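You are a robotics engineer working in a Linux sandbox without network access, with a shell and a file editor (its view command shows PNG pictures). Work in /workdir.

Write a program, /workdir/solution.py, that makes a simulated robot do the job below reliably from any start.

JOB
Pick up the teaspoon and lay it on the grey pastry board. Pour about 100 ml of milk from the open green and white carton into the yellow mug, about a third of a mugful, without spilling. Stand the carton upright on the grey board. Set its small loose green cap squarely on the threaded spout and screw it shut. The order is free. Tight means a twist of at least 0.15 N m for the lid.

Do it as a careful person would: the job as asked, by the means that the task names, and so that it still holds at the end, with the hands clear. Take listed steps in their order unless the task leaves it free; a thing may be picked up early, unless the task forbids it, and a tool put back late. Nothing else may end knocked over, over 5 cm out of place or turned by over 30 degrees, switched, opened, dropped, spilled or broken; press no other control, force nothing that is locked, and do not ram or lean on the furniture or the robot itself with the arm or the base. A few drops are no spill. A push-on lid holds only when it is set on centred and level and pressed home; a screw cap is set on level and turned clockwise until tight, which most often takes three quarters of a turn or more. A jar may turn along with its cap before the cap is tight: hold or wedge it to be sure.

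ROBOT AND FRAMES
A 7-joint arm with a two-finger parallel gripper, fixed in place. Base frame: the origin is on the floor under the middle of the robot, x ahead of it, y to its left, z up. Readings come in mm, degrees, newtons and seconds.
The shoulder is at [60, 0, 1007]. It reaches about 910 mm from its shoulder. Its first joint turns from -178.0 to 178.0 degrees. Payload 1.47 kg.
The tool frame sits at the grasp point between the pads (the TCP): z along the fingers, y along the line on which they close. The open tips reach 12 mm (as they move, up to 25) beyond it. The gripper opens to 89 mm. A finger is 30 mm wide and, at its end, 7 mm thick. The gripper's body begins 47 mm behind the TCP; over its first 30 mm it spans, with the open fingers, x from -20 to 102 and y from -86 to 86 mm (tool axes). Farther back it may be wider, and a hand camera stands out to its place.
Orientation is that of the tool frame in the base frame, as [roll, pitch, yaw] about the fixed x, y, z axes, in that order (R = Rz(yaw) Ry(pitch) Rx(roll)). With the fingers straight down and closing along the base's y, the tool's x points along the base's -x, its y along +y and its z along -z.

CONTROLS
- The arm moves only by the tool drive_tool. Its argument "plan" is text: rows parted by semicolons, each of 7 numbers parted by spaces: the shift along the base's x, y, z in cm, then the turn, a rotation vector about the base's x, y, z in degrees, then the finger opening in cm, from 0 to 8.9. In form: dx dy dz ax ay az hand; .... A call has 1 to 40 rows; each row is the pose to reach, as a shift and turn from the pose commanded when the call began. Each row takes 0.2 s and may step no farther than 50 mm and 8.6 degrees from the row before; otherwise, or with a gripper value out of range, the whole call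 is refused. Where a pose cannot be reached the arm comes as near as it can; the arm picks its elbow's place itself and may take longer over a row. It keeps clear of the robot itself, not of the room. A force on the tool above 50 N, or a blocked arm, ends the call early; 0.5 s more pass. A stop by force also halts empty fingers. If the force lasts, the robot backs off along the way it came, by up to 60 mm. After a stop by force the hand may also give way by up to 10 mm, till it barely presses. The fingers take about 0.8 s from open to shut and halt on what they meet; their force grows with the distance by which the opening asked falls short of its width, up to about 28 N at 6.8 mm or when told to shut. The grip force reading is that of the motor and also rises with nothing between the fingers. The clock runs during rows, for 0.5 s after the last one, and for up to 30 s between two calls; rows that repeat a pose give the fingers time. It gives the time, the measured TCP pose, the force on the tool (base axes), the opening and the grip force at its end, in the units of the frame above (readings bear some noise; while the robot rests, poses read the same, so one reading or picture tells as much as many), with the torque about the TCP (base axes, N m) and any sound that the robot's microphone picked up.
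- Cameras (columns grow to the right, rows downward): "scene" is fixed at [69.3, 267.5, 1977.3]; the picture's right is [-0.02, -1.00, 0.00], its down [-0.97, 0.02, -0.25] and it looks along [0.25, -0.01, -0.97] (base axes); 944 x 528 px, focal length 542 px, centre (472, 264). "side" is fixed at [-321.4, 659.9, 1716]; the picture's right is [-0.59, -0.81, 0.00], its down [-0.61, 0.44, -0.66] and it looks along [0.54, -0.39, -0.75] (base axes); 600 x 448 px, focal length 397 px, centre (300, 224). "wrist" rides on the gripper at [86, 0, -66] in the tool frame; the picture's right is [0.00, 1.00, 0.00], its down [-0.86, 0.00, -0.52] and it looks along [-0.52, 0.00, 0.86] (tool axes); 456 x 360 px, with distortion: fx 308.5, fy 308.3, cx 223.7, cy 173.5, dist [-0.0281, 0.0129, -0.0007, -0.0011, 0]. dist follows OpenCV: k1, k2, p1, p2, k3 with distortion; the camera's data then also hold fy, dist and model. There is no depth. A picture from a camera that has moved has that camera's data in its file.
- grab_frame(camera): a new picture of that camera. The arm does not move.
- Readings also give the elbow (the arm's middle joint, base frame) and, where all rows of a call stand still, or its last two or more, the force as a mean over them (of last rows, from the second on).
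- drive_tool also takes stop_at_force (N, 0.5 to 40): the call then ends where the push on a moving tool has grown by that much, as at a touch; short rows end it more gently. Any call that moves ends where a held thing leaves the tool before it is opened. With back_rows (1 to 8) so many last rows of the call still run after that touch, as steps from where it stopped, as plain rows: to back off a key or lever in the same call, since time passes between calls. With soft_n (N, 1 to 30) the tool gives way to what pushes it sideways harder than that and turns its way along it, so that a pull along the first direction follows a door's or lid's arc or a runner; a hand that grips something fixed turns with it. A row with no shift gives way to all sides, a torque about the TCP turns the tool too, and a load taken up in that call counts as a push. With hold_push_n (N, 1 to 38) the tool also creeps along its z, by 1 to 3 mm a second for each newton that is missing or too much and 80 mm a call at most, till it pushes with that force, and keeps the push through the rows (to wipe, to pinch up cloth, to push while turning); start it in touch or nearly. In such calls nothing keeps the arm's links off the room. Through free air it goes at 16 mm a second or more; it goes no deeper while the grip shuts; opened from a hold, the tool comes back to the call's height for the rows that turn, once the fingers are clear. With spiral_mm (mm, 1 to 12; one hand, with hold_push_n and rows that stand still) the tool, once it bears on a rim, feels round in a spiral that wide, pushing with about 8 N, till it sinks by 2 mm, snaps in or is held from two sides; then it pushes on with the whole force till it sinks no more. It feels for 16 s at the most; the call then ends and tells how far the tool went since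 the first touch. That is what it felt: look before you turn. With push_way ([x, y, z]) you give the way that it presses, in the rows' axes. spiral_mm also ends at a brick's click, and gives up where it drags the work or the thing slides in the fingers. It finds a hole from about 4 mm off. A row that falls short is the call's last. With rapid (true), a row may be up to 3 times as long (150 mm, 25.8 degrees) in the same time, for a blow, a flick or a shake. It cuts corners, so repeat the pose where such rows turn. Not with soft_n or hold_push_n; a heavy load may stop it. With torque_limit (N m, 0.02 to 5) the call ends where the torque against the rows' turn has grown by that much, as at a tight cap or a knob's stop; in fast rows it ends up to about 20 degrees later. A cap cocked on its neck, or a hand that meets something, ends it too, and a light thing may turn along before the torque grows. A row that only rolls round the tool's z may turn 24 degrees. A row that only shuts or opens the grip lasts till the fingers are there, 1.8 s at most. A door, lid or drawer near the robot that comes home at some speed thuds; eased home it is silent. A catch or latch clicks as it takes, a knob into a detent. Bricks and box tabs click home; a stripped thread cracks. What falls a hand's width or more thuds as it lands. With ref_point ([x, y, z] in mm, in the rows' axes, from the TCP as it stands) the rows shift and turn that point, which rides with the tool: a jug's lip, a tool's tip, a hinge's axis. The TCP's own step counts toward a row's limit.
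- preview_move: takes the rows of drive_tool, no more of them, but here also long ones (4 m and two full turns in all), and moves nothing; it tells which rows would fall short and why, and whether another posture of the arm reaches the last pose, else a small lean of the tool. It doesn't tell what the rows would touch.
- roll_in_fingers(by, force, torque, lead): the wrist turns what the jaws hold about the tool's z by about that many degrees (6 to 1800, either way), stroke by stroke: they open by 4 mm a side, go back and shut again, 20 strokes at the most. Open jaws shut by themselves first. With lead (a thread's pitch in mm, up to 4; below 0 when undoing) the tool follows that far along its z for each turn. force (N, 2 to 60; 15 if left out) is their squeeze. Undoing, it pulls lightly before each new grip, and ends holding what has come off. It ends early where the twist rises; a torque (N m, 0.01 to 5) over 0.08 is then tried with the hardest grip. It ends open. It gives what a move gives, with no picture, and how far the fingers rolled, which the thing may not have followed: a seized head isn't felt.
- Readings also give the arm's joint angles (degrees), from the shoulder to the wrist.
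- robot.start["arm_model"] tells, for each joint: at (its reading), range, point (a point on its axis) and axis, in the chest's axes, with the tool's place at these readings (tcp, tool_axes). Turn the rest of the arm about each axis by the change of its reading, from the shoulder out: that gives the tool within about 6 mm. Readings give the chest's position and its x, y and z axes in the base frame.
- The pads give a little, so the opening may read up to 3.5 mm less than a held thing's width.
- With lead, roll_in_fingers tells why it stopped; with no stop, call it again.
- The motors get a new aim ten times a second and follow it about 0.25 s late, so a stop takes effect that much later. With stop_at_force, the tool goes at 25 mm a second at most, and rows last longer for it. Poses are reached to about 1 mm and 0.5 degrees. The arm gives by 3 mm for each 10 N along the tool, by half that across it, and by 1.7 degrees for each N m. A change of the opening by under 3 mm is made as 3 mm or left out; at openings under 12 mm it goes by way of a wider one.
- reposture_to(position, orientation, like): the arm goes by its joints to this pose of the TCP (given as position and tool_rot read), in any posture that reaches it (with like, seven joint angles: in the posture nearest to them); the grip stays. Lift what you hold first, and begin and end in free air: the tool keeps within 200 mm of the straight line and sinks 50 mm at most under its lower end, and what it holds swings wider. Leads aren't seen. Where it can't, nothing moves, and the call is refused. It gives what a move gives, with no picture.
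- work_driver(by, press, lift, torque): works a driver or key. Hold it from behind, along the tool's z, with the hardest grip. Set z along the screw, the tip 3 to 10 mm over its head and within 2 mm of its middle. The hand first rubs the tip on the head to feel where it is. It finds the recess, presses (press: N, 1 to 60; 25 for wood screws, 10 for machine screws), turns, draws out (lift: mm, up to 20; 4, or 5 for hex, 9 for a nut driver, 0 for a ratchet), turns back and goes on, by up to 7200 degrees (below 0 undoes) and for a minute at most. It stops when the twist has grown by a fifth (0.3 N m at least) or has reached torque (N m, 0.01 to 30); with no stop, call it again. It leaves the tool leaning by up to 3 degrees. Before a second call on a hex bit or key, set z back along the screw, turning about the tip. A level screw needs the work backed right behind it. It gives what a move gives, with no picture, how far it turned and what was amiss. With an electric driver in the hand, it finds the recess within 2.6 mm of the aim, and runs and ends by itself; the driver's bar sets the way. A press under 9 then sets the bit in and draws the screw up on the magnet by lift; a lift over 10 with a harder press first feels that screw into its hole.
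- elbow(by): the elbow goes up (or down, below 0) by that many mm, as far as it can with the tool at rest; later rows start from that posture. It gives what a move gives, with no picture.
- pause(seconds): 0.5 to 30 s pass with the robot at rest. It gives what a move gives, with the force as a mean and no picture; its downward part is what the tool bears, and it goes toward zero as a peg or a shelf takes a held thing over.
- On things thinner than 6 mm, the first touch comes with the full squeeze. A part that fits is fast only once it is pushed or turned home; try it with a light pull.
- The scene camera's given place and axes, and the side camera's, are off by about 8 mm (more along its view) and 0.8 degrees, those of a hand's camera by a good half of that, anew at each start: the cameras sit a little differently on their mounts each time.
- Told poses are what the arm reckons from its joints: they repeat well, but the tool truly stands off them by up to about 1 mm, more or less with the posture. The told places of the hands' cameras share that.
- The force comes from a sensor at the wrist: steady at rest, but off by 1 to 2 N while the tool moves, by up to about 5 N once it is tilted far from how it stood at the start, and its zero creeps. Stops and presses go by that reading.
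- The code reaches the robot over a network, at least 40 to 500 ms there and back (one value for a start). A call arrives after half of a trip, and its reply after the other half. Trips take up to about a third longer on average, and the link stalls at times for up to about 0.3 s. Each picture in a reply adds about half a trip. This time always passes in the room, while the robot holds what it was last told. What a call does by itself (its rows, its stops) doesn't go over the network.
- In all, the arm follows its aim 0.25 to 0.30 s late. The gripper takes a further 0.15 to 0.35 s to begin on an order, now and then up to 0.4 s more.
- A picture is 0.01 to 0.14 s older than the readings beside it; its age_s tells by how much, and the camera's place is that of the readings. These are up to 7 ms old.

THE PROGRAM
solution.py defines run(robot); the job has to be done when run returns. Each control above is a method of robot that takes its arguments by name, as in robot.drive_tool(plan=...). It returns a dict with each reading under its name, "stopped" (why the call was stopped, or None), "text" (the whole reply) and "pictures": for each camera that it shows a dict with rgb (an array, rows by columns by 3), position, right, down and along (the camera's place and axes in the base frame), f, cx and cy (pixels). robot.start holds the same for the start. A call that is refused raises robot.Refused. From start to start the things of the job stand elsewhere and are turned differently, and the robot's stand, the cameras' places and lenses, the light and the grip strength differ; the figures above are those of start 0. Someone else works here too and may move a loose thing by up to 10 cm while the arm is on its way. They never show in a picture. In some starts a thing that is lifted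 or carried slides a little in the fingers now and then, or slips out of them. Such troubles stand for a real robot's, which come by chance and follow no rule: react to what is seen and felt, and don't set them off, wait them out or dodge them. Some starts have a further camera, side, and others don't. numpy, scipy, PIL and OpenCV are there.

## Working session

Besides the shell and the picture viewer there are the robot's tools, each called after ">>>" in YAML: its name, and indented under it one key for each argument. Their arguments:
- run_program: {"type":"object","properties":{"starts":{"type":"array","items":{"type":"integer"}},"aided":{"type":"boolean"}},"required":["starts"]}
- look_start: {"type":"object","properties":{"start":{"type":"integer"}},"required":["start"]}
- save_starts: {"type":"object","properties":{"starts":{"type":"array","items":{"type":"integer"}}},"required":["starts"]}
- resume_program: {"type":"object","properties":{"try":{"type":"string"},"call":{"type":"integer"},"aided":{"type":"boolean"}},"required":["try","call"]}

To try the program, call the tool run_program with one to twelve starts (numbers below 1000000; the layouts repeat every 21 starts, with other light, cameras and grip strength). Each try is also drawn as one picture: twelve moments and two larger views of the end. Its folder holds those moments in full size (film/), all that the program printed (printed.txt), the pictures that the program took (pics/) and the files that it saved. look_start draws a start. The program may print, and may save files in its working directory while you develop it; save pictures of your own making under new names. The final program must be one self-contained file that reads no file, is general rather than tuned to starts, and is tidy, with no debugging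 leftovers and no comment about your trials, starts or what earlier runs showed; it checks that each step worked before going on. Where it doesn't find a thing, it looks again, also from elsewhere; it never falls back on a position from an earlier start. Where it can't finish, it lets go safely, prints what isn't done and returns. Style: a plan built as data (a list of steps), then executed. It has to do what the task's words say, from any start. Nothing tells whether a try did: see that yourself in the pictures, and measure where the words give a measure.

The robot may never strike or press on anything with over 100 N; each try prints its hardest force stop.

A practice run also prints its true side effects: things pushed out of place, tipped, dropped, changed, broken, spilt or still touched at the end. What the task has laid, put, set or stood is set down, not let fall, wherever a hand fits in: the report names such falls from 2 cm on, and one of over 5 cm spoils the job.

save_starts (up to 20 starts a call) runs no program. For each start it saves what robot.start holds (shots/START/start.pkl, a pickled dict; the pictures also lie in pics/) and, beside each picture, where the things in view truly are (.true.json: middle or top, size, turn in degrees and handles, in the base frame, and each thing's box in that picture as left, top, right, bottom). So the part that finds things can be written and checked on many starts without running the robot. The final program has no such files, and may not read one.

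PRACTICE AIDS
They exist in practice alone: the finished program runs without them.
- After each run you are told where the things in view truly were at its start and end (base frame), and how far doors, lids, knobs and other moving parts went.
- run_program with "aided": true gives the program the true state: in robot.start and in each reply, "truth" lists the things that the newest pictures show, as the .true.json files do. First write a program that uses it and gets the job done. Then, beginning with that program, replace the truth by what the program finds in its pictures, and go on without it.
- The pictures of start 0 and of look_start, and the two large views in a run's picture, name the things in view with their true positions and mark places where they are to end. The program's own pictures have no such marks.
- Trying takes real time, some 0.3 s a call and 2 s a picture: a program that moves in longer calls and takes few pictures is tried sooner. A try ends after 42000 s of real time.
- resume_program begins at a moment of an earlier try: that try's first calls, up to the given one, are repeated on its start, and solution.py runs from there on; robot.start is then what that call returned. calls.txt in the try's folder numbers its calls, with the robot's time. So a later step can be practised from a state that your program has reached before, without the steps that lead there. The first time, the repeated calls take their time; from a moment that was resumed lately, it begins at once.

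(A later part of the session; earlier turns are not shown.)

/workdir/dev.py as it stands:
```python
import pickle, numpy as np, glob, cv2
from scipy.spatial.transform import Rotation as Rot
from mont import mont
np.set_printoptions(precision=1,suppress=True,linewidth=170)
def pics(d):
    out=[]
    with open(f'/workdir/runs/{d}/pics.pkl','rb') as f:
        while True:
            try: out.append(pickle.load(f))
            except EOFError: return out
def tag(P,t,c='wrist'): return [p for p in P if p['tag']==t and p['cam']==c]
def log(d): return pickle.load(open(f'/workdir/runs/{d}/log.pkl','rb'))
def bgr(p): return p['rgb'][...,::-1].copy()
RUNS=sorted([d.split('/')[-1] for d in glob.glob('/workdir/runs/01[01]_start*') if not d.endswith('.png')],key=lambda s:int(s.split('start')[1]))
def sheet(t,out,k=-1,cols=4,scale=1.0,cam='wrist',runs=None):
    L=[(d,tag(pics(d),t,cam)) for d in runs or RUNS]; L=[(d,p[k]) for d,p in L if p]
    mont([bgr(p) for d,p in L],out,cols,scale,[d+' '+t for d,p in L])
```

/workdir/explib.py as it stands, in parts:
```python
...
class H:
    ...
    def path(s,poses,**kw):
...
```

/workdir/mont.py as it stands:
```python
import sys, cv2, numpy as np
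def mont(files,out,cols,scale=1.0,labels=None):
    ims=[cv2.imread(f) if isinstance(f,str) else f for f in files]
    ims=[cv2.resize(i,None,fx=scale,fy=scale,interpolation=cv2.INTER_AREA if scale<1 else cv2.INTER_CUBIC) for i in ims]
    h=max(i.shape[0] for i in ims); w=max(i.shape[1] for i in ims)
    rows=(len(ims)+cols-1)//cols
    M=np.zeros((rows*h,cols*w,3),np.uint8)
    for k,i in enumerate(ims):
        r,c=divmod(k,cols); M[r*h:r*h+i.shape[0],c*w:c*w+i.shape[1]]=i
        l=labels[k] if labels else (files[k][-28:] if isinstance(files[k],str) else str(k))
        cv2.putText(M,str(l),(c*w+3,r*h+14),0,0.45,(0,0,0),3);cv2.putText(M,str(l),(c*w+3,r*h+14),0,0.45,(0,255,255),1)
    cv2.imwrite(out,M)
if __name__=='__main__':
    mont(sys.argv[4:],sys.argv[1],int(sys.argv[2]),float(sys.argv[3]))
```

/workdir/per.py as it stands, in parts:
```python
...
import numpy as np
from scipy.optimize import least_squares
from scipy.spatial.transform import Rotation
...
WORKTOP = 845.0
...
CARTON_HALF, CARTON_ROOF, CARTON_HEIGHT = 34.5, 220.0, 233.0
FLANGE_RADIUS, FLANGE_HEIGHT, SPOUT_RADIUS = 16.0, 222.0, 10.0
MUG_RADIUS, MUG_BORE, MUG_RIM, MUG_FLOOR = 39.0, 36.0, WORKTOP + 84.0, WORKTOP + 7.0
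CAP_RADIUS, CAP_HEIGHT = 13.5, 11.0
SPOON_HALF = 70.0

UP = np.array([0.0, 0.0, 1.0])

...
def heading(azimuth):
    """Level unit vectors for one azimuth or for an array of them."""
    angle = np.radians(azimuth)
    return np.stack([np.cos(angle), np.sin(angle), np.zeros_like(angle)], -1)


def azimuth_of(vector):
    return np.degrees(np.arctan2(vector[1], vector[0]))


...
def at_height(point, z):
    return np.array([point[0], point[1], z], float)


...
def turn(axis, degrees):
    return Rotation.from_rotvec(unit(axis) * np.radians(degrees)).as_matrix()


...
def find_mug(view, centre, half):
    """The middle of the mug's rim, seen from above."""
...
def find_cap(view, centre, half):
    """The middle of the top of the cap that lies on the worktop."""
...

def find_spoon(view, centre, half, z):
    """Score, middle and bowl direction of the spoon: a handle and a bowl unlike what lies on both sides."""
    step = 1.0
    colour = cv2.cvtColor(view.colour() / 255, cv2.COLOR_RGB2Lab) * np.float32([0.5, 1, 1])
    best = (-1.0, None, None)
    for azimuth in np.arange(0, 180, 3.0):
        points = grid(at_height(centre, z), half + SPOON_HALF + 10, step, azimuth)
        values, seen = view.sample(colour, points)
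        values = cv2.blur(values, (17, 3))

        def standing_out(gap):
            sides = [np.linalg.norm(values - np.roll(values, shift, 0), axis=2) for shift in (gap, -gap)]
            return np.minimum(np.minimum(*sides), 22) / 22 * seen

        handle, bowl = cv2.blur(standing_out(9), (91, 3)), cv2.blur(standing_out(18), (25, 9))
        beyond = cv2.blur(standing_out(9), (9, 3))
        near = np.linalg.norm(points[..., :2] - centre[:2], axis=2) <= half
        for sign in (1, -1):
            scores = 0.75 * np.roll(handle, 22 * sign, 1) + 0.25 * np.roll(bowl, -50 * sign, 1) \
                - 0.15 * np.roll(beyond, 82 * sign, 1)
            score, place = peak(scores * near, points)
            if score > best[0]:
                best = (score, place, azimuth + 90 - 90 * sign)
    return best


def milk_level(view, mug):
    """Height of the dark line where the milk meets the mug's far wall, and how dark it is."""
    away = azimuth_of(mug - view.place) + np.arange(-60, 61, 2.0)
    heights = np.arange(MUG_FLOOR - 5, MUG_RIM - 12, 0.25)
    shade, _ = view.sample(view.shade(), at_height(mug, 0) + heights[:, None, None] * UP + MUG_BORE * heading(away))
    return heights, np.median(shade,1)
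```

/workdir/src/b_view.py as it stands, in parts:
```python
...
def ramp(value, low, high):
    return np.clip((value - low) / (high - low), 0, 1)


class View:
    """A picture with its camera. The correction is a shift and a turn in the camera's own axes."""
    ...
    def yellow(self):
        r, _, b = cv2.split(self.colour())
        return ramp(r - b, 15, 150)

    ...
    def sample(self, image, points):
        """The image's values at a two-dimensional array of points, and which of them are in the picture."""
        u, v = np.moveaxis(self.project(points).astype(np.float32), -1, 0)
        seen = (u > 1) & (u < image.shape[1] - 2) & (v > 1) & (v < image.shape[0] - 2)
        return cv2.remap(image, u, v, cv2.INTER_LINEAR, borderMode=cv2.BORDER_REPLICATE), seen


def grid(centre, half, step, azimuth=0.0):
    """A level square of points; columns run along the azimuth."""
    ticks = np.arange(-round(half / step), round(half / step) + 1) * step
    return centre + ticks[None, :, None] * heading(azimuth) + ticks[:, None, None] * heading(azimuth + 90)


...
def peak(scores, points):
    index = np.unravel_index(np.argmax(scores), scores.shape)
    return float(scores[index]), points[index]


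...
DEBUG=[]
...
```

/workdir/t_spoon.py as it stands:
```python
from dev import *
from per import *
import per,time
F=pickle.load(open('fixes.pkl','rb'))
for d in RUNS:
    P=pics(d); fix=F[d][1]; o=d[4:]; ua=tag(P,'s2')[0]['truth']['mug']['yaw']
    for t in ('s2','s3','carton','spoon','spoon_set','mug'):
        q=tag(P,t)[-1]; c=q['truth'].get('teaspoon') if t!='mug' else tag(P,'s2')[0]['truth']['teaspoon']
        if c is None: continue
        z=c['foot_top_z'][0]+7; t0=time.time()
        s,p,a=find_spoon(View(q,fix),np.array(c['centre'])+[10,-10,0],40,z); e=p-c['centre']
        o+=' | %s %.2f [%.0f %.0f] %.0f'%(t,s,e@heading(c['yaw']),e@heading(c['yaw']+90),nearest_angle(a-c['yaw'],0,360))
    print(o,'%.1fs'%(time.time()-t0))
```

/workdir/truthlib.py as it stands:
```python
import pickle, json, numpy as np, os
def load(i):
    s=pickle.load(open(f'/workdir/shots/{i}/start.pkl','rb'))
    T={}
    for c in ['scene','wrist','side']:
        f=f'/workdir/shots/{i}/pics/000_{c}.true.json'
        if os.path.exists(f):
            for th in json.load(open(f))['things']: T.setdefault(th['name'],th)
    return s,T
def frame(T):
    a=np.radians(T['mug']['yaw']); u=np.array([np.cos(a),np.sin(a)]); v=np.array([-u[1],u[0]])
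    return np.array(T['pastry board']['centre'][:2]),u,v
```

View /workdir/v/a.png

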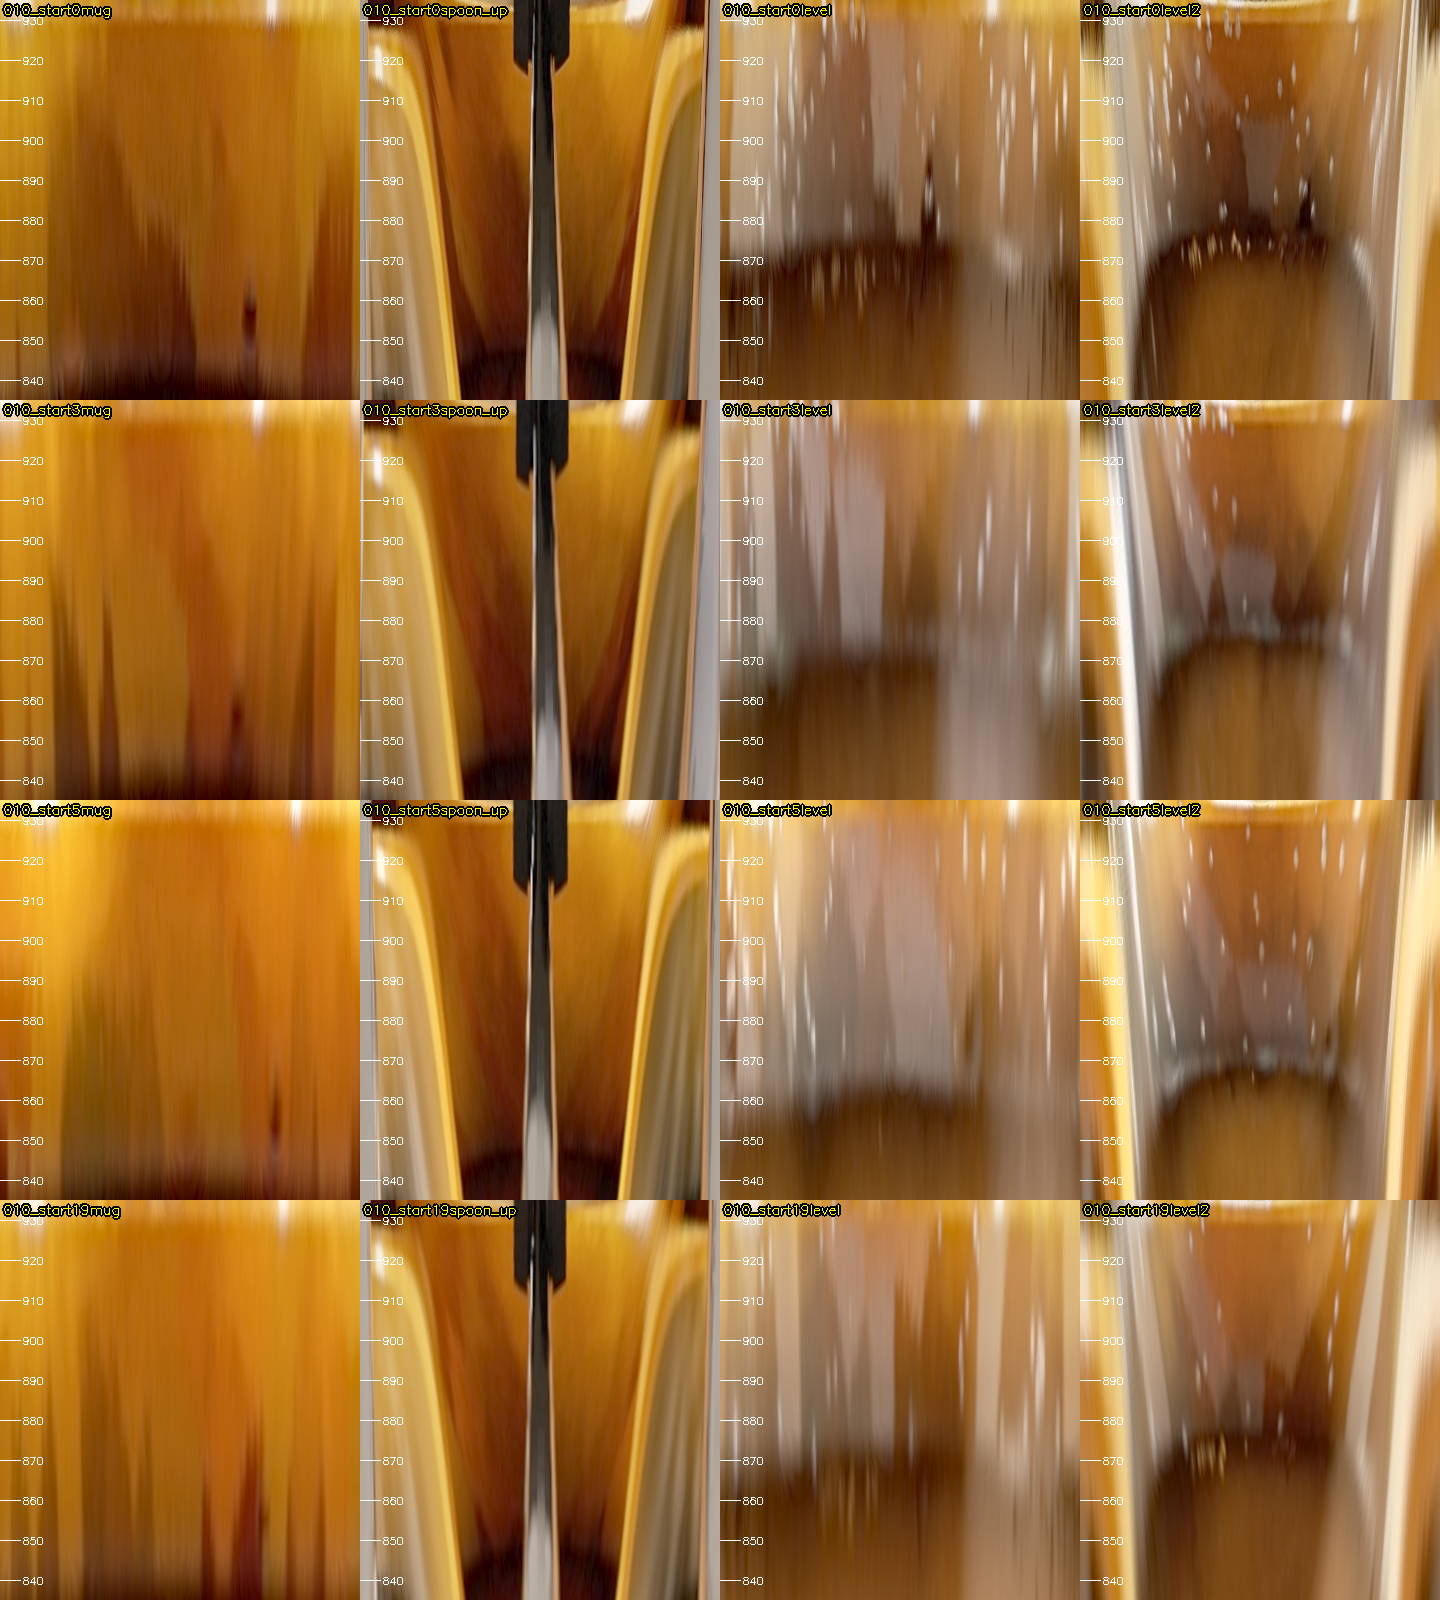

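```bash
cd /workdir; python3 - <<'E'
from dev import *
for d in ['010_start0','010_start3','010_start5','010_start19']:
    L=log(d); rows=[]
    for n,k,r in L:
        if k in('pause','drive_tool') and 'tool_rot' in r:
            R=Rot.from_euler('xyz',r['tool_rot'],degrees=True).as_matrix()
            if abs(R[2,2])<0.1:
                th=np.degrees(np.arccos(R[2,0]))
                if k=='pause': rows.append((th,r['clock'],r['mean force'][2],r['ft_torque']))
    print(d,' '.join('%.0f@%.1f:%.2f'%x[:3] for x in rows if x[0]>88 or x[0]<5 or x[1]>rows[-3][1]))
    print('  torque',[ (round(x[0]),round(float(np.hypot(*x[3][:2])),2)) for x in rows if x[0]>86][1::2])
    P=[x for x in rows if x[0]>60]; pr=[(P[i],P[i+1]) for i in range(0,len(P)-2,2)]
    t=np.array([(a[1]+b[1])/2 for a,b in pr]); q=np.array([(b[2]-a[2])/(b[1]-a[1]) for a,b in pr]); k=np.array([a[0]>89.5 for a,b in pr])
    print('  rates',np.round(q[k]*99,1),'sum ml',np.sum(q[k])*np.median(np.diff(t))*99)
E
cat runs/010_start5/printed.txt | grep -i pour | cut -c1-600
```

```text
010_start0 0@106.9:-0.64 0@112.7:-4.59 89@156.9:-4.73 89@158.3:-4.71 90@160.7:-4.65 90@162.1:-4.64 91@164.4:-4.44 91@165.8:-4.41 92@168.2:-4.64 92@169.6:-4.56 93@171.9:-4.31 93@173.3:-4.24 94@175.7:-4.31 94@177.1:-4.24 95@179.4:-3.73 95@180.8:-3.63 79@184.5:-3.25 0@196.8:-3.39
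  torque [(87, 0.08), (88, 0.1), (89, 0.1), (90, 0.08), (91, 0.07), (92, 0.13), (93, 0.12), (94, 0.12), (95, 0.1)]
  rates [0.7 2.1 5.7 4.9 4.9 7.1] sum ml 94.82785714285694
010_start3 0@107.1:-0.23 0@112.8:-4.47 88@156.7:-4.57 88@158.2:-4.56 89@160.5:-4.63 89@161.9:-4.61 90@164.2:-4.67 90@165.6:-4.67 91@167.9:-4.47 91@169.3:-4.44 92@171.6:-4.51 92@173.0:-4.43 93@175.3:-4.09 93@176.7:-3.98 94@178.9:-3.78 94@180.3:-3.65 95@182.7:-3.47 95@184.0:-3.35 78@187.8:-3.29 0@200.4:-3.22
  torque [(87, 0.11), (88, 0.12), (89, 0.11), (90, 0.14), (91, 0.09), (92, 0.11), (93, 0.07), (94, 0.05), (95, 0.04)]
  rates [0.  2.1 5.7 7.8 9.2 9.1] sum ml 125.38730769230801
010_start5 0@105.1:0.23 0@110.6:-3.81 89@151.7:-4.00 89@153.0:-3.98 90@155.3:-3.12 90@156.6:-3.11 91@158.8:-3.96 91@160.1:-3.91 92@162.2:-3.82 92@163.5:-3.74 93@165.7:-3.35 93@167.0:-3.23 94@169.1:-2.75 94@170.4:-2.68 79@173.7:-3.15 0@186.0:-2.80
  torque [(86, 0.06), (87, 0.01), (88, 0.08), (89, 0.02), (90, 0.13), (91, 0.04), (92, 0.04), (93, 0.07), (94, 0.11)]
  rates [0.8 3.8 6.1 9.1 5.3] sum ml 87.95769230769179
010_start19 0@110.8:-0.36 0@116.5:-4.35 88@156.5:-4.37 88@157.9:-4.36 89@160.2:-4.19 89@161.6:-4.18 90@163.9:-4.27 90@165.3:-4.21 91@167.6:-4.41 91@169.0:-4.35 92@171.3:-4.13 92@172.7:-4.05 93@175.0:-4.08 93@176.4:-4.05 94@178.7:-3.76 94@180.1:-3.63 95@182.4:-3.37 95@183.7:-3.28 79@187.3:-2.92 0@199.9:-3.35
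  torque [(86, 0.06), (87, 0.07), (88, 0.04), (89, 0.05), (90, 0.05), (91, 0.08), (92, 0.06), (93, 0.1), (94, 0.08), (95, 0.08)]
  rates [4.2 4.2 5.7 2.1 9.2 6.9] sum ml 119.55065934065952
  pour 370.7035618499055 81:-3.93,-3.94 82:-3.68,-3.71 83:-3.89,-3.90 84:-3.48,-3.49 85:-3.82,-3.82 86:-3.77,-3.77 87:-3.99,-3.96 88:-3.55,-3.54 89:-4.00,-3.98 90:-3.12,-3.11 91:-3.96,-3.91 92:-3.82,-3.74 93:-3.35,-3.23 94:-2.75,-2.68 back -3.15 80
  poured 1.01 [895.0, 1128.0] 0<stdin>:8: RuntimeWarning: invalid value encountered in arccos
```

```bash
cd /workdir; python3 - <<'E'
s=open('src/c_find.py').read()
a=s.index('def find_spoon'); b=s.index('def milk_level')
s=s[:a]+'''def find_spoon(view, centre, half, z):
    """Score, middle and bowl direction of the spoon: a long bar, not yellow, unlike what lies on both sides."""
    colour = cv2.cvtColor(view.colour() / 255, cv2.COLOR_RGB2Lab) * np.float32([0.5, 1, 1])
    best = (-1.0, None, None)
    for azimuth in np.arange(0, 180, 2.0):
        points = grid(at_height(centre, z), half + SPOON_HALF + 20, 1.0, azimuth)
        values, seen = view.sample(colour, points)
        values = cv2.blur(values, (15, 1))
        steel = seen * (1 - ramp(values[..., 2], 38, 50)).astype(np.float32)

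        def standing_out(gap, width):
            sides = [np.linalg.norm(values - np.roll(values, shift, 0), axis=2) for shift in (gap, -gap)]
            return cv2.blur(np.minimum(np.minimum(*sides) / 20, 1) * steel, (9, width))

        handle, bowl = standing_out(10, 5), standing_out(20, 13)
        near = np.linalg.norm(points[..., :2] - centre[:2], axis=2) <= half
        for sign in (1, -1):
            parts = [np.roll(handle, -sign * along, 1) for along in range(-60, 25, 14)]
            parts += [np.roll(bowl, -sign * along, 1) for along in (42, 56)]
            whole = np.exp(np.mean(np.log(np.array(parts) + 0.02), 0))
            score, place = peak((whole - 0.1 * np.roll(handle, 82 * sign, 1)) * near, points)
            if score > best[0]:
                best = (score, place, azimuth + 90 - 90 * sign)
    return best


'''+s[b:]
open('src/c_find.py','w').write(s)
E
cat src/a_head.py src/b_view.py src/c_find.py > per.py; sed -i "s/'spoon_set','mug')/'spoon_set','mug','level')/; s/if t!='mug' else/if t not in('mug','level') else/; s/q=tag(P,t)\[-1\];/q=(tag(P,t) or tag(P,'mug'))[-1];/" t_spoon.py; python3 t_spoon.py
```

```text
start0 | s2 0.88 [1 -0] 1 | s3 0.82 [-3 0] 3 | carton 0.70 [-2 -2] 179 | spoon 0.68 [3 -1] 3 | spoon_set 0.58 [2 -0] 1 | mug 0.52 [-5 -26] -159 | level 0.50 [45 -2] 41 1.8s
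start2 | s2 0.91 [4 -1] 1 | s3 0.84 [-2 0] 3 | carton 0.71 [-1 9] -177 | spoon 0.69 [7 -1] 3 | spoon_set 0.76 [-1 2] 1 | mug 0.53 [10 -19] -161 | level 0.51 [10 -19] -161 1.8s
start3 | s2 0.89 [1 -1] 1 | s3 0.85 [-4 -0] 3 | carton 0.74 [0 0] 1 | spoon 0.74 [6 -2] 3 | spoon_set 0.71 [3 -1] 1 | mug 0.47 [-6 -25] -161 | level 0.49 [9 -22] -157 1.2s
start4 | s2 0.82 [3 0] 3 | s3 0.85 [-2 1] 3 | carton 0.81 [1 -2] -5 | spoon 0.75 [8 1] 3 | spoon_set 0.65 [5 7] -177 | mug 0.53 [10 -25] -153 | level 0.53 [22 -16] -157 1.7s
start5 | s2 0.85 [3 0] 4 | s3 0.89 [-3 2] 2 | carton 0.83 [1 -3] -2 | spoon 0.73 [5 -0] 2 | spoon_set 0.64 [1 1] 0 | mug 0.49 [19 18] 160 | level 0.55 [11 -21] -158 1.4s
start6 | s2 0.87 [2 0] 3 | s3 0.87 [-3 1] 3 | carton 0.69 [2 1] 3 | spoon 0.76 [6 1] 3 | spoon_set 0.65 [6 6] -177 | mug 0.48 [28 -10] 15 | level 0.51 [20 -15] -159 1.9s
start7 | s2 0.87 [3 1] 1 | s3 0.83 [-3 1] 1 | carton 0.68 [1 2] -171 | spoon 0.70 [7 1] 3 | spoon_set 0.58 [-1 0] -1 | mug 0.52 [10 -25] -153 | level 0.50 [10 -25] -153 1.4s
start8 | s2 0.87 [1 0] 3 | s3 0.89 [-4 1] 3 | carton 0.72 [4 2] -171 | spoon 0.76 [4 -1] 3 | spoon_set 0.02 [44 -26] 48 | mug 0.96 [-0 -3] -5 | level 0.96 [-0 -3] -5 1.3s
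start9 | s2 0.87 [3 -1] 1 | s3 0.90 [-1 0] 3 | carton 0.71 [3 1] -171 | spoon 0.75 [5 -0] 3 | spoon_set 0.72 [3 -1] 0 | mug 0.47 [53 -7] -51 | level 0.47 [53 -7] -51 1.4s
start10 | s2 0.82 [1 -0] 1 | s3 0.89 [-3 1] 3 | carton 0.83 [-3 -3] -5 | spoon 0.83 [6 -1] 1 | spoon_set 0.69 [6 5] -177 | mug 0.47 [52 -3] 127 | level 0.46 [52 -3] 127 1.3s
start11 | s2 0.89 [2 -2] 3 | s3 0.90 [-3 -1] 3 | carton 0.73 [-14 -0] 3 | spoon 0.77 [5 -0] 3 | spoon_set 0.64 [6 -1] 1 | mug 0.53 [20 17] 159 | level 0.53 [25 -16] 23 1.4s
start12 | s2 0.79 [3 -1] 1 | s3 0.80 [-2 0] 3 | carton 0.68 [-25 -1] -3 | spoon 0.68 [6 -0] 3 | spoon_set 0.65 [-1 2] 3 | mug 0.51 [21 -16] -161 | level 0.51 [21 -16] -161 1.4s
start13 | s2 0.83 [4 1] 1 | s3 0.88 [-2 1] 3 | carton 0.72 [-10 2] 3 | spoon 0.71 [6 -0] 1 | spoon_set 0.69 [5 7] -176 | mug 0.57 [22 -16] -157 | level 0.51 [22 -15] -159 1.4s
start14 | s2 0.78 [1 2] 1 | s3 0.87 [0 1] 3 | carton 0.68 [5 3] -171 | spoon 0.70 [26 0] -155 | spoon_set 0.57 [4 5] -175 | mug 0.51 [21 -18] -155 | level 0.51 [21 -18] -155 1.1s
start15 | s2 0.79 [1 -0] 1 | s3 0.83 [-4 -0] 1 | carton 0.59 [-1 2] 3 | spoon 0.77 [5 -0] 3 | spoon_set 0.65 [4 4] -177 | mug 0.59 [20 -18] -155 | level 0.59 [20 -18] -155 1.7s
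start19 | s2 0.85 [2 1] 1 | s3 0.84 [-2 2] 1 | carton 0.63 [33 29] 157 | spoon 0.73 [7 1] 3 | spoon_set 0.58 [4 5] -174 | mug 0.47 [53 -7] -53 | level 0.50 [10 -20] -159 1.3s
```

```bash
cd /workdir; python3 - <<'E'
s=open('src/c_find.py').read()
a=s.index('def find_spoon')
s=s[:a]+'''def find_spoon(view, centre, half, z):
    """Middle and bowl direction of the spoon: a long bar, not yellow, unlike what lies on both sides."""
    step = 2
    colour = cv2.cvtColor(view.colour() / 255, cv2.COLOR_RGB2Lab) * np.float32([0.5, 1, 1])
    best = (0.0, None, None)
    for azimuth in np.arange(0, 180, 2.0):
        points = grid(at_height(centre, z), half + SPOON_HALF + 20, step, azimuth)
        values, seen = view.sample(colour, points)
        values = cv2.blur(values, (7, 1))
        steel = seen * (1 - ramp(values[..., 2], 38, 50))
        handle, bowl = (cv2.blur(ridge(values, gap // step) * steel, (5, width)) for gap, width in ((10, 3), (20, 7)))
        near = np.linalg.norm(points[..., :2] - centre[:2], axis=2) <= half
        for sign in (1, -1):
            parts = [np.roll(handle, -sign * along // step, 1) for along in range(-60, 25, 14)]
            parts += [np.roll(bowl, -sign * along // step, 1) for along in (42, 56)]
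            whole = np.exp(np.mean(np.log(np.array(parts) + 0.02), 0))
            score, place = peak((whole - 0.1 * np.roll(handle, sign * 82 // step, 1)) * near, points)
            if score > best[0]:
                best = (score, place, azimuth + 90 - 90 * sign)
    DEBUG.append(best)
    return best[1:] if best[0] > 0.66 else None


def ridge(colours, gap):
    """From 0 to 1, how far each colour differs from those so many rows above and below it."""
    sides = [np.linalg.norm(colours - np.roll(colours, shift, 0), axis=2) for shift in (gap, -gap)]
    return np.minimum(np.minimum(*sides) / 20, 1)


def milk_volume(view, mug):
    """Millilitres in the mug, from the dark line where the milk meets its far wall."""
    step = 0.25
    away = azimuth_of(mug - view.place) + np.arange(-50, 51, 2.0)
    heights = np.arange(MUG_FLOOR - 8, MUG_RIM - 15, step)
    shade, _ = view.sample(view.shade(), at_height(mug, 0) + heights[:, None, None] * UP + MUG_BORE * heading(away))
    shade = cv2.GaussianBlur(shade, (0, 0), 2)
    gap = int(6 / step)
    dip = np.median(np.minimum(shade[:-2 * gap], shade[2 * gap:]) - shade[gap:-gap], 1)
    DEBUG.append((dip.max(),heights[gap + dip.argmax()]))
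    if dip.max() < 0.08:
        return None
    return np.pi * MUG_BORE ** 2 * (heights[gap + dip.argmax()] - MUG_FLOOR) / 1000


def mug_shift(before, after, mug):
    """How far the mug moved between two pictures of a fixed camera; None where it is hidden."""
    step, reach = 2.0, 130
    middle = at_height(mug, MUG_RIM - 25)
    patch, seen = before.sample(before.yellow(), grid(middle, 60, step))
    if not seen.all() or patch.std() < 0.15:
        return None
    window, _ = after.sample(after.yellow(), grid(middle, 60 + reach, step))
    _, score, _, spot = cv2.minMaxLoc(cv2.matchTemplate(window, patch, cv2.TM_CCOEFF_NORMED))
    DEBUG.append(score)
    return np.linalg.norm(np.array(spot) * step - reach) if score > 0.6 else None


class Print:
    """The print on the held carton's near face, by which the hand camera sees the carton slide."""

    def __init__(self, view, position, axes):
        x, y = np.meshgrid(np.arange(22, 80, 0.5), np.arange(-22, 22.1, 0.5))
        self.face = np.dstack([x, y, np.full_like(x, SIDE_GRIP_SHORT - CARTON_HALF)])
        self.pattern, self.seen = self.ink(view, view.shade(), position, axes, np.zeros(4))

    def ink(self, view, shade, position, axes, slide):
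        points = self.face @ turn([0, 1, 0], slide[3]).T + slide[:3]
        values, seen = view.sample(shade, position + points @ axes.T)
        return cv2.GaussianBlur(values, (0, 0), 1.6) - cv2.GaussianBlur(values, (0, 0), 8), seen

    def slide(self, view, position, axes):
        """The carton's shift in the tool's axes and its turn about the closing line; None if it is not found."""
        shade = view.shade()

        def unlikeness(slide):
            pattern, seen = self.ink(view, shade, position, axes, slide)
            both = seen & self.seen
            a, b = pattern[both], self.pattern[both]
            return 1 - min(both.mean() / 0.5, 1) * (a @ b) / (np.linalg.norm(a) * np.linalg.norm(b) + 1e-6)

        guesses = [np.zeros(4)]
        for _ in range(2):
            fits = [minimize(unlikeness, guess, method="Nelder-Mead", options={
                "initial_simplex": guess + np.vstack([np.zeros(4), np.eye(4)]), "xatol": 0.1, "fatol": 1e-3})
                for guess in guesses]
            best = min(fits, key=lambda fit: fit.fun)
            DEBUG.append(best.fun)
            if best.fun < 0.15:
                return best.x
            guesses = sorted((np.array([x, 0.0, z, angle]) for x in range(-12, 13, 3) for z in range(-12, 13, 3)
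                              for angle in range(-15, 16, 3)), key=unlikeness)[:5]
        return None

'''
open('src/c_find.py','w').write(s)
s=open('src/a_head.py').read()
s=s.replace("import least_squares","import least_squares, minimize").replace("39.0, 36.0, WORKTOP + 84.0, WORKTOP + 7.0","39.0, 35.0, WORKTOP + 84.0, WORKTOP + 5.0").replace("SPOON_HALF = 70.0\n","SPOON_HALF = 70.0\nSIDE_GRIP_SHORT = 7.0\n")
open('src/a_head.py','w').write(s)
E
cat src/a_head.py src/b_view.py src/c_find.py > per.py
cat > t_misc.py <<'E'
from dev import *
from per import *
import per,time
F=pickle.load(open('fixes.pkl','rb'))
for d in RUNS:
    P=pics(d); fix=F[d][1]; o=d[4:]; T=tag(P,'s2')[0]['truth']; ua=T['mug']['yaw']; mug=at_height(np.array(T['mug']['centre'])-19.5*heading(ua),929)
    if tag(P,'side_grip'):
        r=tag(P,'side_grip')[0]; pr=Print(View(r,fix),r['tcp'],r['R']); c0=r['R'].T@(np.array(r['truth']['milk carton']['centre'])-r['tcp'])
        for t in ('side_up','stage_w','tilted_w'):
            q=tag(P,t)[0]; t0=time.time(); s=pr.slide(View(q,fix),q['tcp'],q['R']); c=q['truth']['milk carton']; c1=q['R'].T@(np.array(c['centre'])-q['tcp'])
            o+=' | %s %.2f %.1fs true %s t%d'%(s,per.DEBUG[-1],time.time()-t0,c1-c0,c['tilt'])
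    for t in ('level2',):
        for q in tag(P,t): m=find_mug(View(tag(P,'level')[0],fix),mug,30); o+=' ml %s %s'%(milk_volume(View(q,fix),m),np.array(per.DEBUG[-1])*[100,1])
    if tag(P,'stage','scene'):
        for t in ('stage','tilted'): o+=' mug %s %.2f'%(mug_shift(View(tag(P,'mug_ref','scene')[0]),View(tag(P,t,'scene')[0]),mug),per.DEBUG[-1])
    for t,z in (('s2',936),('mug',936)):
        t0=time.time(); f=find_spoon(View(tag(P,t)[0],fix),mug,40,z); o+=' sp %.2f'%per.DEBUG[-1][0]
    for q in tag(P,'cap_in'): f=find_cap(View(q,fix),q['tcp'],20); o+=' cap_in %s'%(None if f is None else (f-q['tcp'])[:2])
    print(o)
E
python3 t_misc.py
```

```text
start0 ml 117.37775551974865 [ 24.5 880.5] mug 2.0 0.89 mug 2.8284271247461903 0.80 sp 0.86 sp 0.50 cap_in None
start2 | None 0.41 2.1s true [-43.5  -0.2   5.8] t0 | None 0.41 2.1s true [-42.6  -0.2   5.5] t0 | None 0.46 2.0s true [-42.6  -0.6   5.6] t50 mug 0.0 0.99 mug 0.0 0.99 sp 0.88 sp 0.50 cap_in None
start3 ml 97.1733877663493 [ 18.8 875.2] mug 0.0 0.99 mug 0.0 0.90 sp 0.86 sp 0.45 cap_in None
start4 | [ 0.1 -0.   0.4  0.1] 0.00 0.0s true [-0.4 -0.3 -0. ] t0 | [ 0.2 -0.4  0.3  0.1] 0.00 0.0s true [-0.4 -0.  -0.1] t0 | [ 0.6 -0.1  0.4 -0.1] 0.02 0.0s true [-0.1 -0.4  0.2] t50 mug 0.0 0.99 mug 0.0 0.90 sp 0.82 sp 0.49 cap_in None
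start5 ml 64.46155426084556 [ 36.1 866.8] mug 2.0 0.93 mug 2.0 0.70 sp 0.85 sp 0.45 cap_in None
start6 | [ 0.4  0.4 -0.  -0.2] 0.00 0.0s true [ 0.5 -0.2  0.7] t0 | [-3.   0.3 -1.3  4.1] 0.01 0.1s true [-2.3  0.1 -0.8] t4 | [-4.5  0.5 -4.4  0.4] 0.14 0.2s true [-2.7 -0.  -1.1] t50 mug 0.0 0.99 mug 0.0 0.86 sp 0.86 sp 0.46 cap_in None
start7 | [-4.6 -0.2 -1.7  3.9] 0.01 1.3s true [-4.4  0.3 -2.4] t4 | [-4.3 -0.5 -1.5  3.9] 0.01 1.3s true [-3.8 -0.8 -2.3] t4 | [-4.2 -0.2 -1.5  3.9] 0.03 1.4s true [-3.6 -0.3 -2.1] t50 mug 0.0 0.99 mug 2.0 0.84 sp 0.86 sp 0.49 cap_in None
start8 | [0.2 0.  0.1 0.1] 0.00 0.0s true [-0.6  0.1 -0.1] t0 | [-4.8 -0.8 -1.3  3.3] 0.03 1.4s true [-4.9 -0.2 -1.8] t3 | [-4.8 -0.4 -1.2  3.3] 0.10 1.5s true [-4.7 -0.1 -2.5] t50 mug 0.0 0.99 mug 0.0 0.86 sp 0.87 sp 0.93 cap_in None
start9 | [-0.2  0.2  0.4  0.2] 0.05 0.0s true [0.2 0.2 0.4] t0 | [0.1 0.1 0.1 0.1] 0.10 0.0s true [0.5 0.6 0.4] t0 | None 0.21 1.9s true [0.8 0.8 0.4] t50 mug 0.0 0.99 mug 0.0 0.71 sp 0.85 sp 0.46 cap_in None
start10 | [0.  0.  0.1 0.1] 0.00 0.0s true [ 0.6 -0.1  0.3] t0 | [-3.3  0.  -0.6  2.8] 0.01 0.1s true [-2.8 -0.1 -1. ] t2 | [-3.9  0.3 -1.   2.7] 0.02 0.1s true [-2.8  0.7 -1.2] t50 mug 0.0 0.99 mug 0.0 0.87 sp 0.82 sp 0.43 cap_in None
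start11 | None 0.42 1.8s true [-35.4   0.4   3.7] t1 | None 0.44 1.8s true [-39.4   0.5   3. ] t1 | None 0.44 1.7s true [-39.5   0.9   3.9] t50 mug 0.0 0.99 mug 0.0 0.98 sp 0.88 sp 0.49 cap_in None
start12 | [0.2 0.1 0.1 0.1] 0.00 0.0s true [-0.2  0.2 -0.1] t0 | [0.1 0.2 0.1 0.2] 0.00 0.0s true [-0.7  0.6  0.3] t0 | [-0.3 -0.1  0.5  0.1] 0.01 0.0s true [-1.2 -0.2  0.1] t50 mug 0.0 0.99 mug 0.0 0.80 sp 0.78 sp 0.49 cap_in None
start13 | [ 0.2 -0.   0.   0.1] 0.00 0.0s true [-0.9 -0.3  0.2] t0 | [ 0.4 -0.1  0.2  0.1] 0.00 0.0s true [ 0.  -1.1  0.8] t0 | [-0.1 -0.2  0.2  0.2] 0.01 0.0s true [-1.2 -0.4  1.4] t50 mug 0.0 0.99 mug 0.0 0.80 sp 0.82 sp 0.53 cap_in None
start14 sp 0.77 sp 0.50
start15 | [0.5 0.1 0.1 0.1] 0.00 0.0s true [-0.2  0.2 -0. ] t0 | [ 0.3 -0.2  0.2  0.1] 0.00 0.0s true [-0.6  0.3 -0.6] t0 | [-0.2 -0.5 -0.1 -0.2] 0.01 0.1s true [-0.5 -0.5  0.2] t50 mug 0.0 1.00 mug 0.0 0.76 sp 0.79 sp 0.56 cap_in None
start19 ml 108.71874076829178 [ 18.8 878.2] mug 0.0 0.99 mug 2.8284271247461903 0.90 sp 0.84 sp 0.44 cap_in None
```

```bash
cd /workdir; python3 -c "
from truthlib import *
for i in (0,3,5):
    s,T=load(i); print(np.round(s['arm_model']['point'],1)[:3].tolist(), s['arm_model']['range'], s['position'], s['chest position'])
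print(sorted(round(load(i)[0]['position'][2]) for i in range(40)))
"; python3 - <<'E'
import sys; sys.path.insert(0,'/workdir')
from dev import *
import collections,re
C=collections.Counter()
for d in RUNS:
    for n,k,r in log(d):
        if r.get('stopped'): C[re.sub(r'[\d.]+','#',r['stopped'])]+=1
        for a in r:
            if 'went' in a or 'heard' in a: C[a+': '+str(r[a])[:150]]+=1
for k,v in C.items(): print(v,k)
E
```

```text
[[60.0, 0.0, 0.0], [60.0, 0.0, 0.0], [60.3, -177.1, 233.4]] [[-175.0, 175.0], [-116.0, 118.0], [-175.0, 175.0], [-3.0, 181.0], [-175.0, 175.0], [-95.0, 178.0], [-175.0, 175.0]] [386.4, 63.7, 1224.5] [-0.1, 0.0, 1007.1]
[[60.0, 0.0, 0.0], [60.0, 0.0, 0.0], [-18.2, 54.1, 277.2]] [[-175.0, 175.0], [-116.0, 118.0], [-175.0, 175.0], [-3.0, 181.0], [-175.0, 175.0], [-95.0, 178.0], [-175.0, 175.0]] [318.4, -218.4, 1224.0] [0.3, 0.0, 1006.9]
[[60.0, 0.0, 0.0], [60.0, 0.0, 0.0], [-19.8, 51.6, 277.2]] [[-175.0, 175.0], [-116.0, 118.0], [-175.0, 175.0], [-3.0, 181.0], [-175.0, 175.0], [-95.0, 178.0], [-175.0, 175.0]] [300.5, -264.3, 1188.8] [-0.0, -0.1, 1007.0]
[1189, 1189, 1189, 1210, 1212, 1217, 1221, 1224, 1224, 1224, 1225, 1229, 1229, 1233, 1236, 1240, 1248, 1249, 1249, 1254, 1255, 1261, 1262, 1266, 1268, 1270, 1275, 1278, 1280, 1281, 1284, 1290, 1296, 1298, 1301, 1303, 1308, 1308, 1311, 1316]
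62 stopped in row #: the force on the tool changed by as much as was asked; the commanded pose now lies on the row's line, as far along as the tool got
15 stopped in row #: the torque grew by the amount asked; the commanded pose is now the measured one
1 the tool went since the first touch: [0.4, -0.4, -0.1]
1 the tool went since the first touch: [0.4, -0.7, 0.1]
1 the tool went since the first touch: [-4.7, -3.6, -4.0]
1 the tool went since the first touch: [0.2, -0.3, -0.3]
1 stopped in row #: the held thing left the tool; the commanded pose is now the measured one
1 the tool went since the first touch: [0.9, -0.5, 0.2]
1 the tool went since the first touch: [-0.5, -0.2, 0.0]
1 the tool went since the first touch: [-0.1, -0.7, -0.2]
1 the tool went since the first touch: [0.0, -0.2, -0.1]
1 the tool went since the first touch: [0.0, -0.5, -0.2]
1 heard: crack
1 the tool went since the first touch: [-0.1, -0.8, 0.0]
1 the tool went since the first touch: [-0.3, -0.5, 0.0]
```

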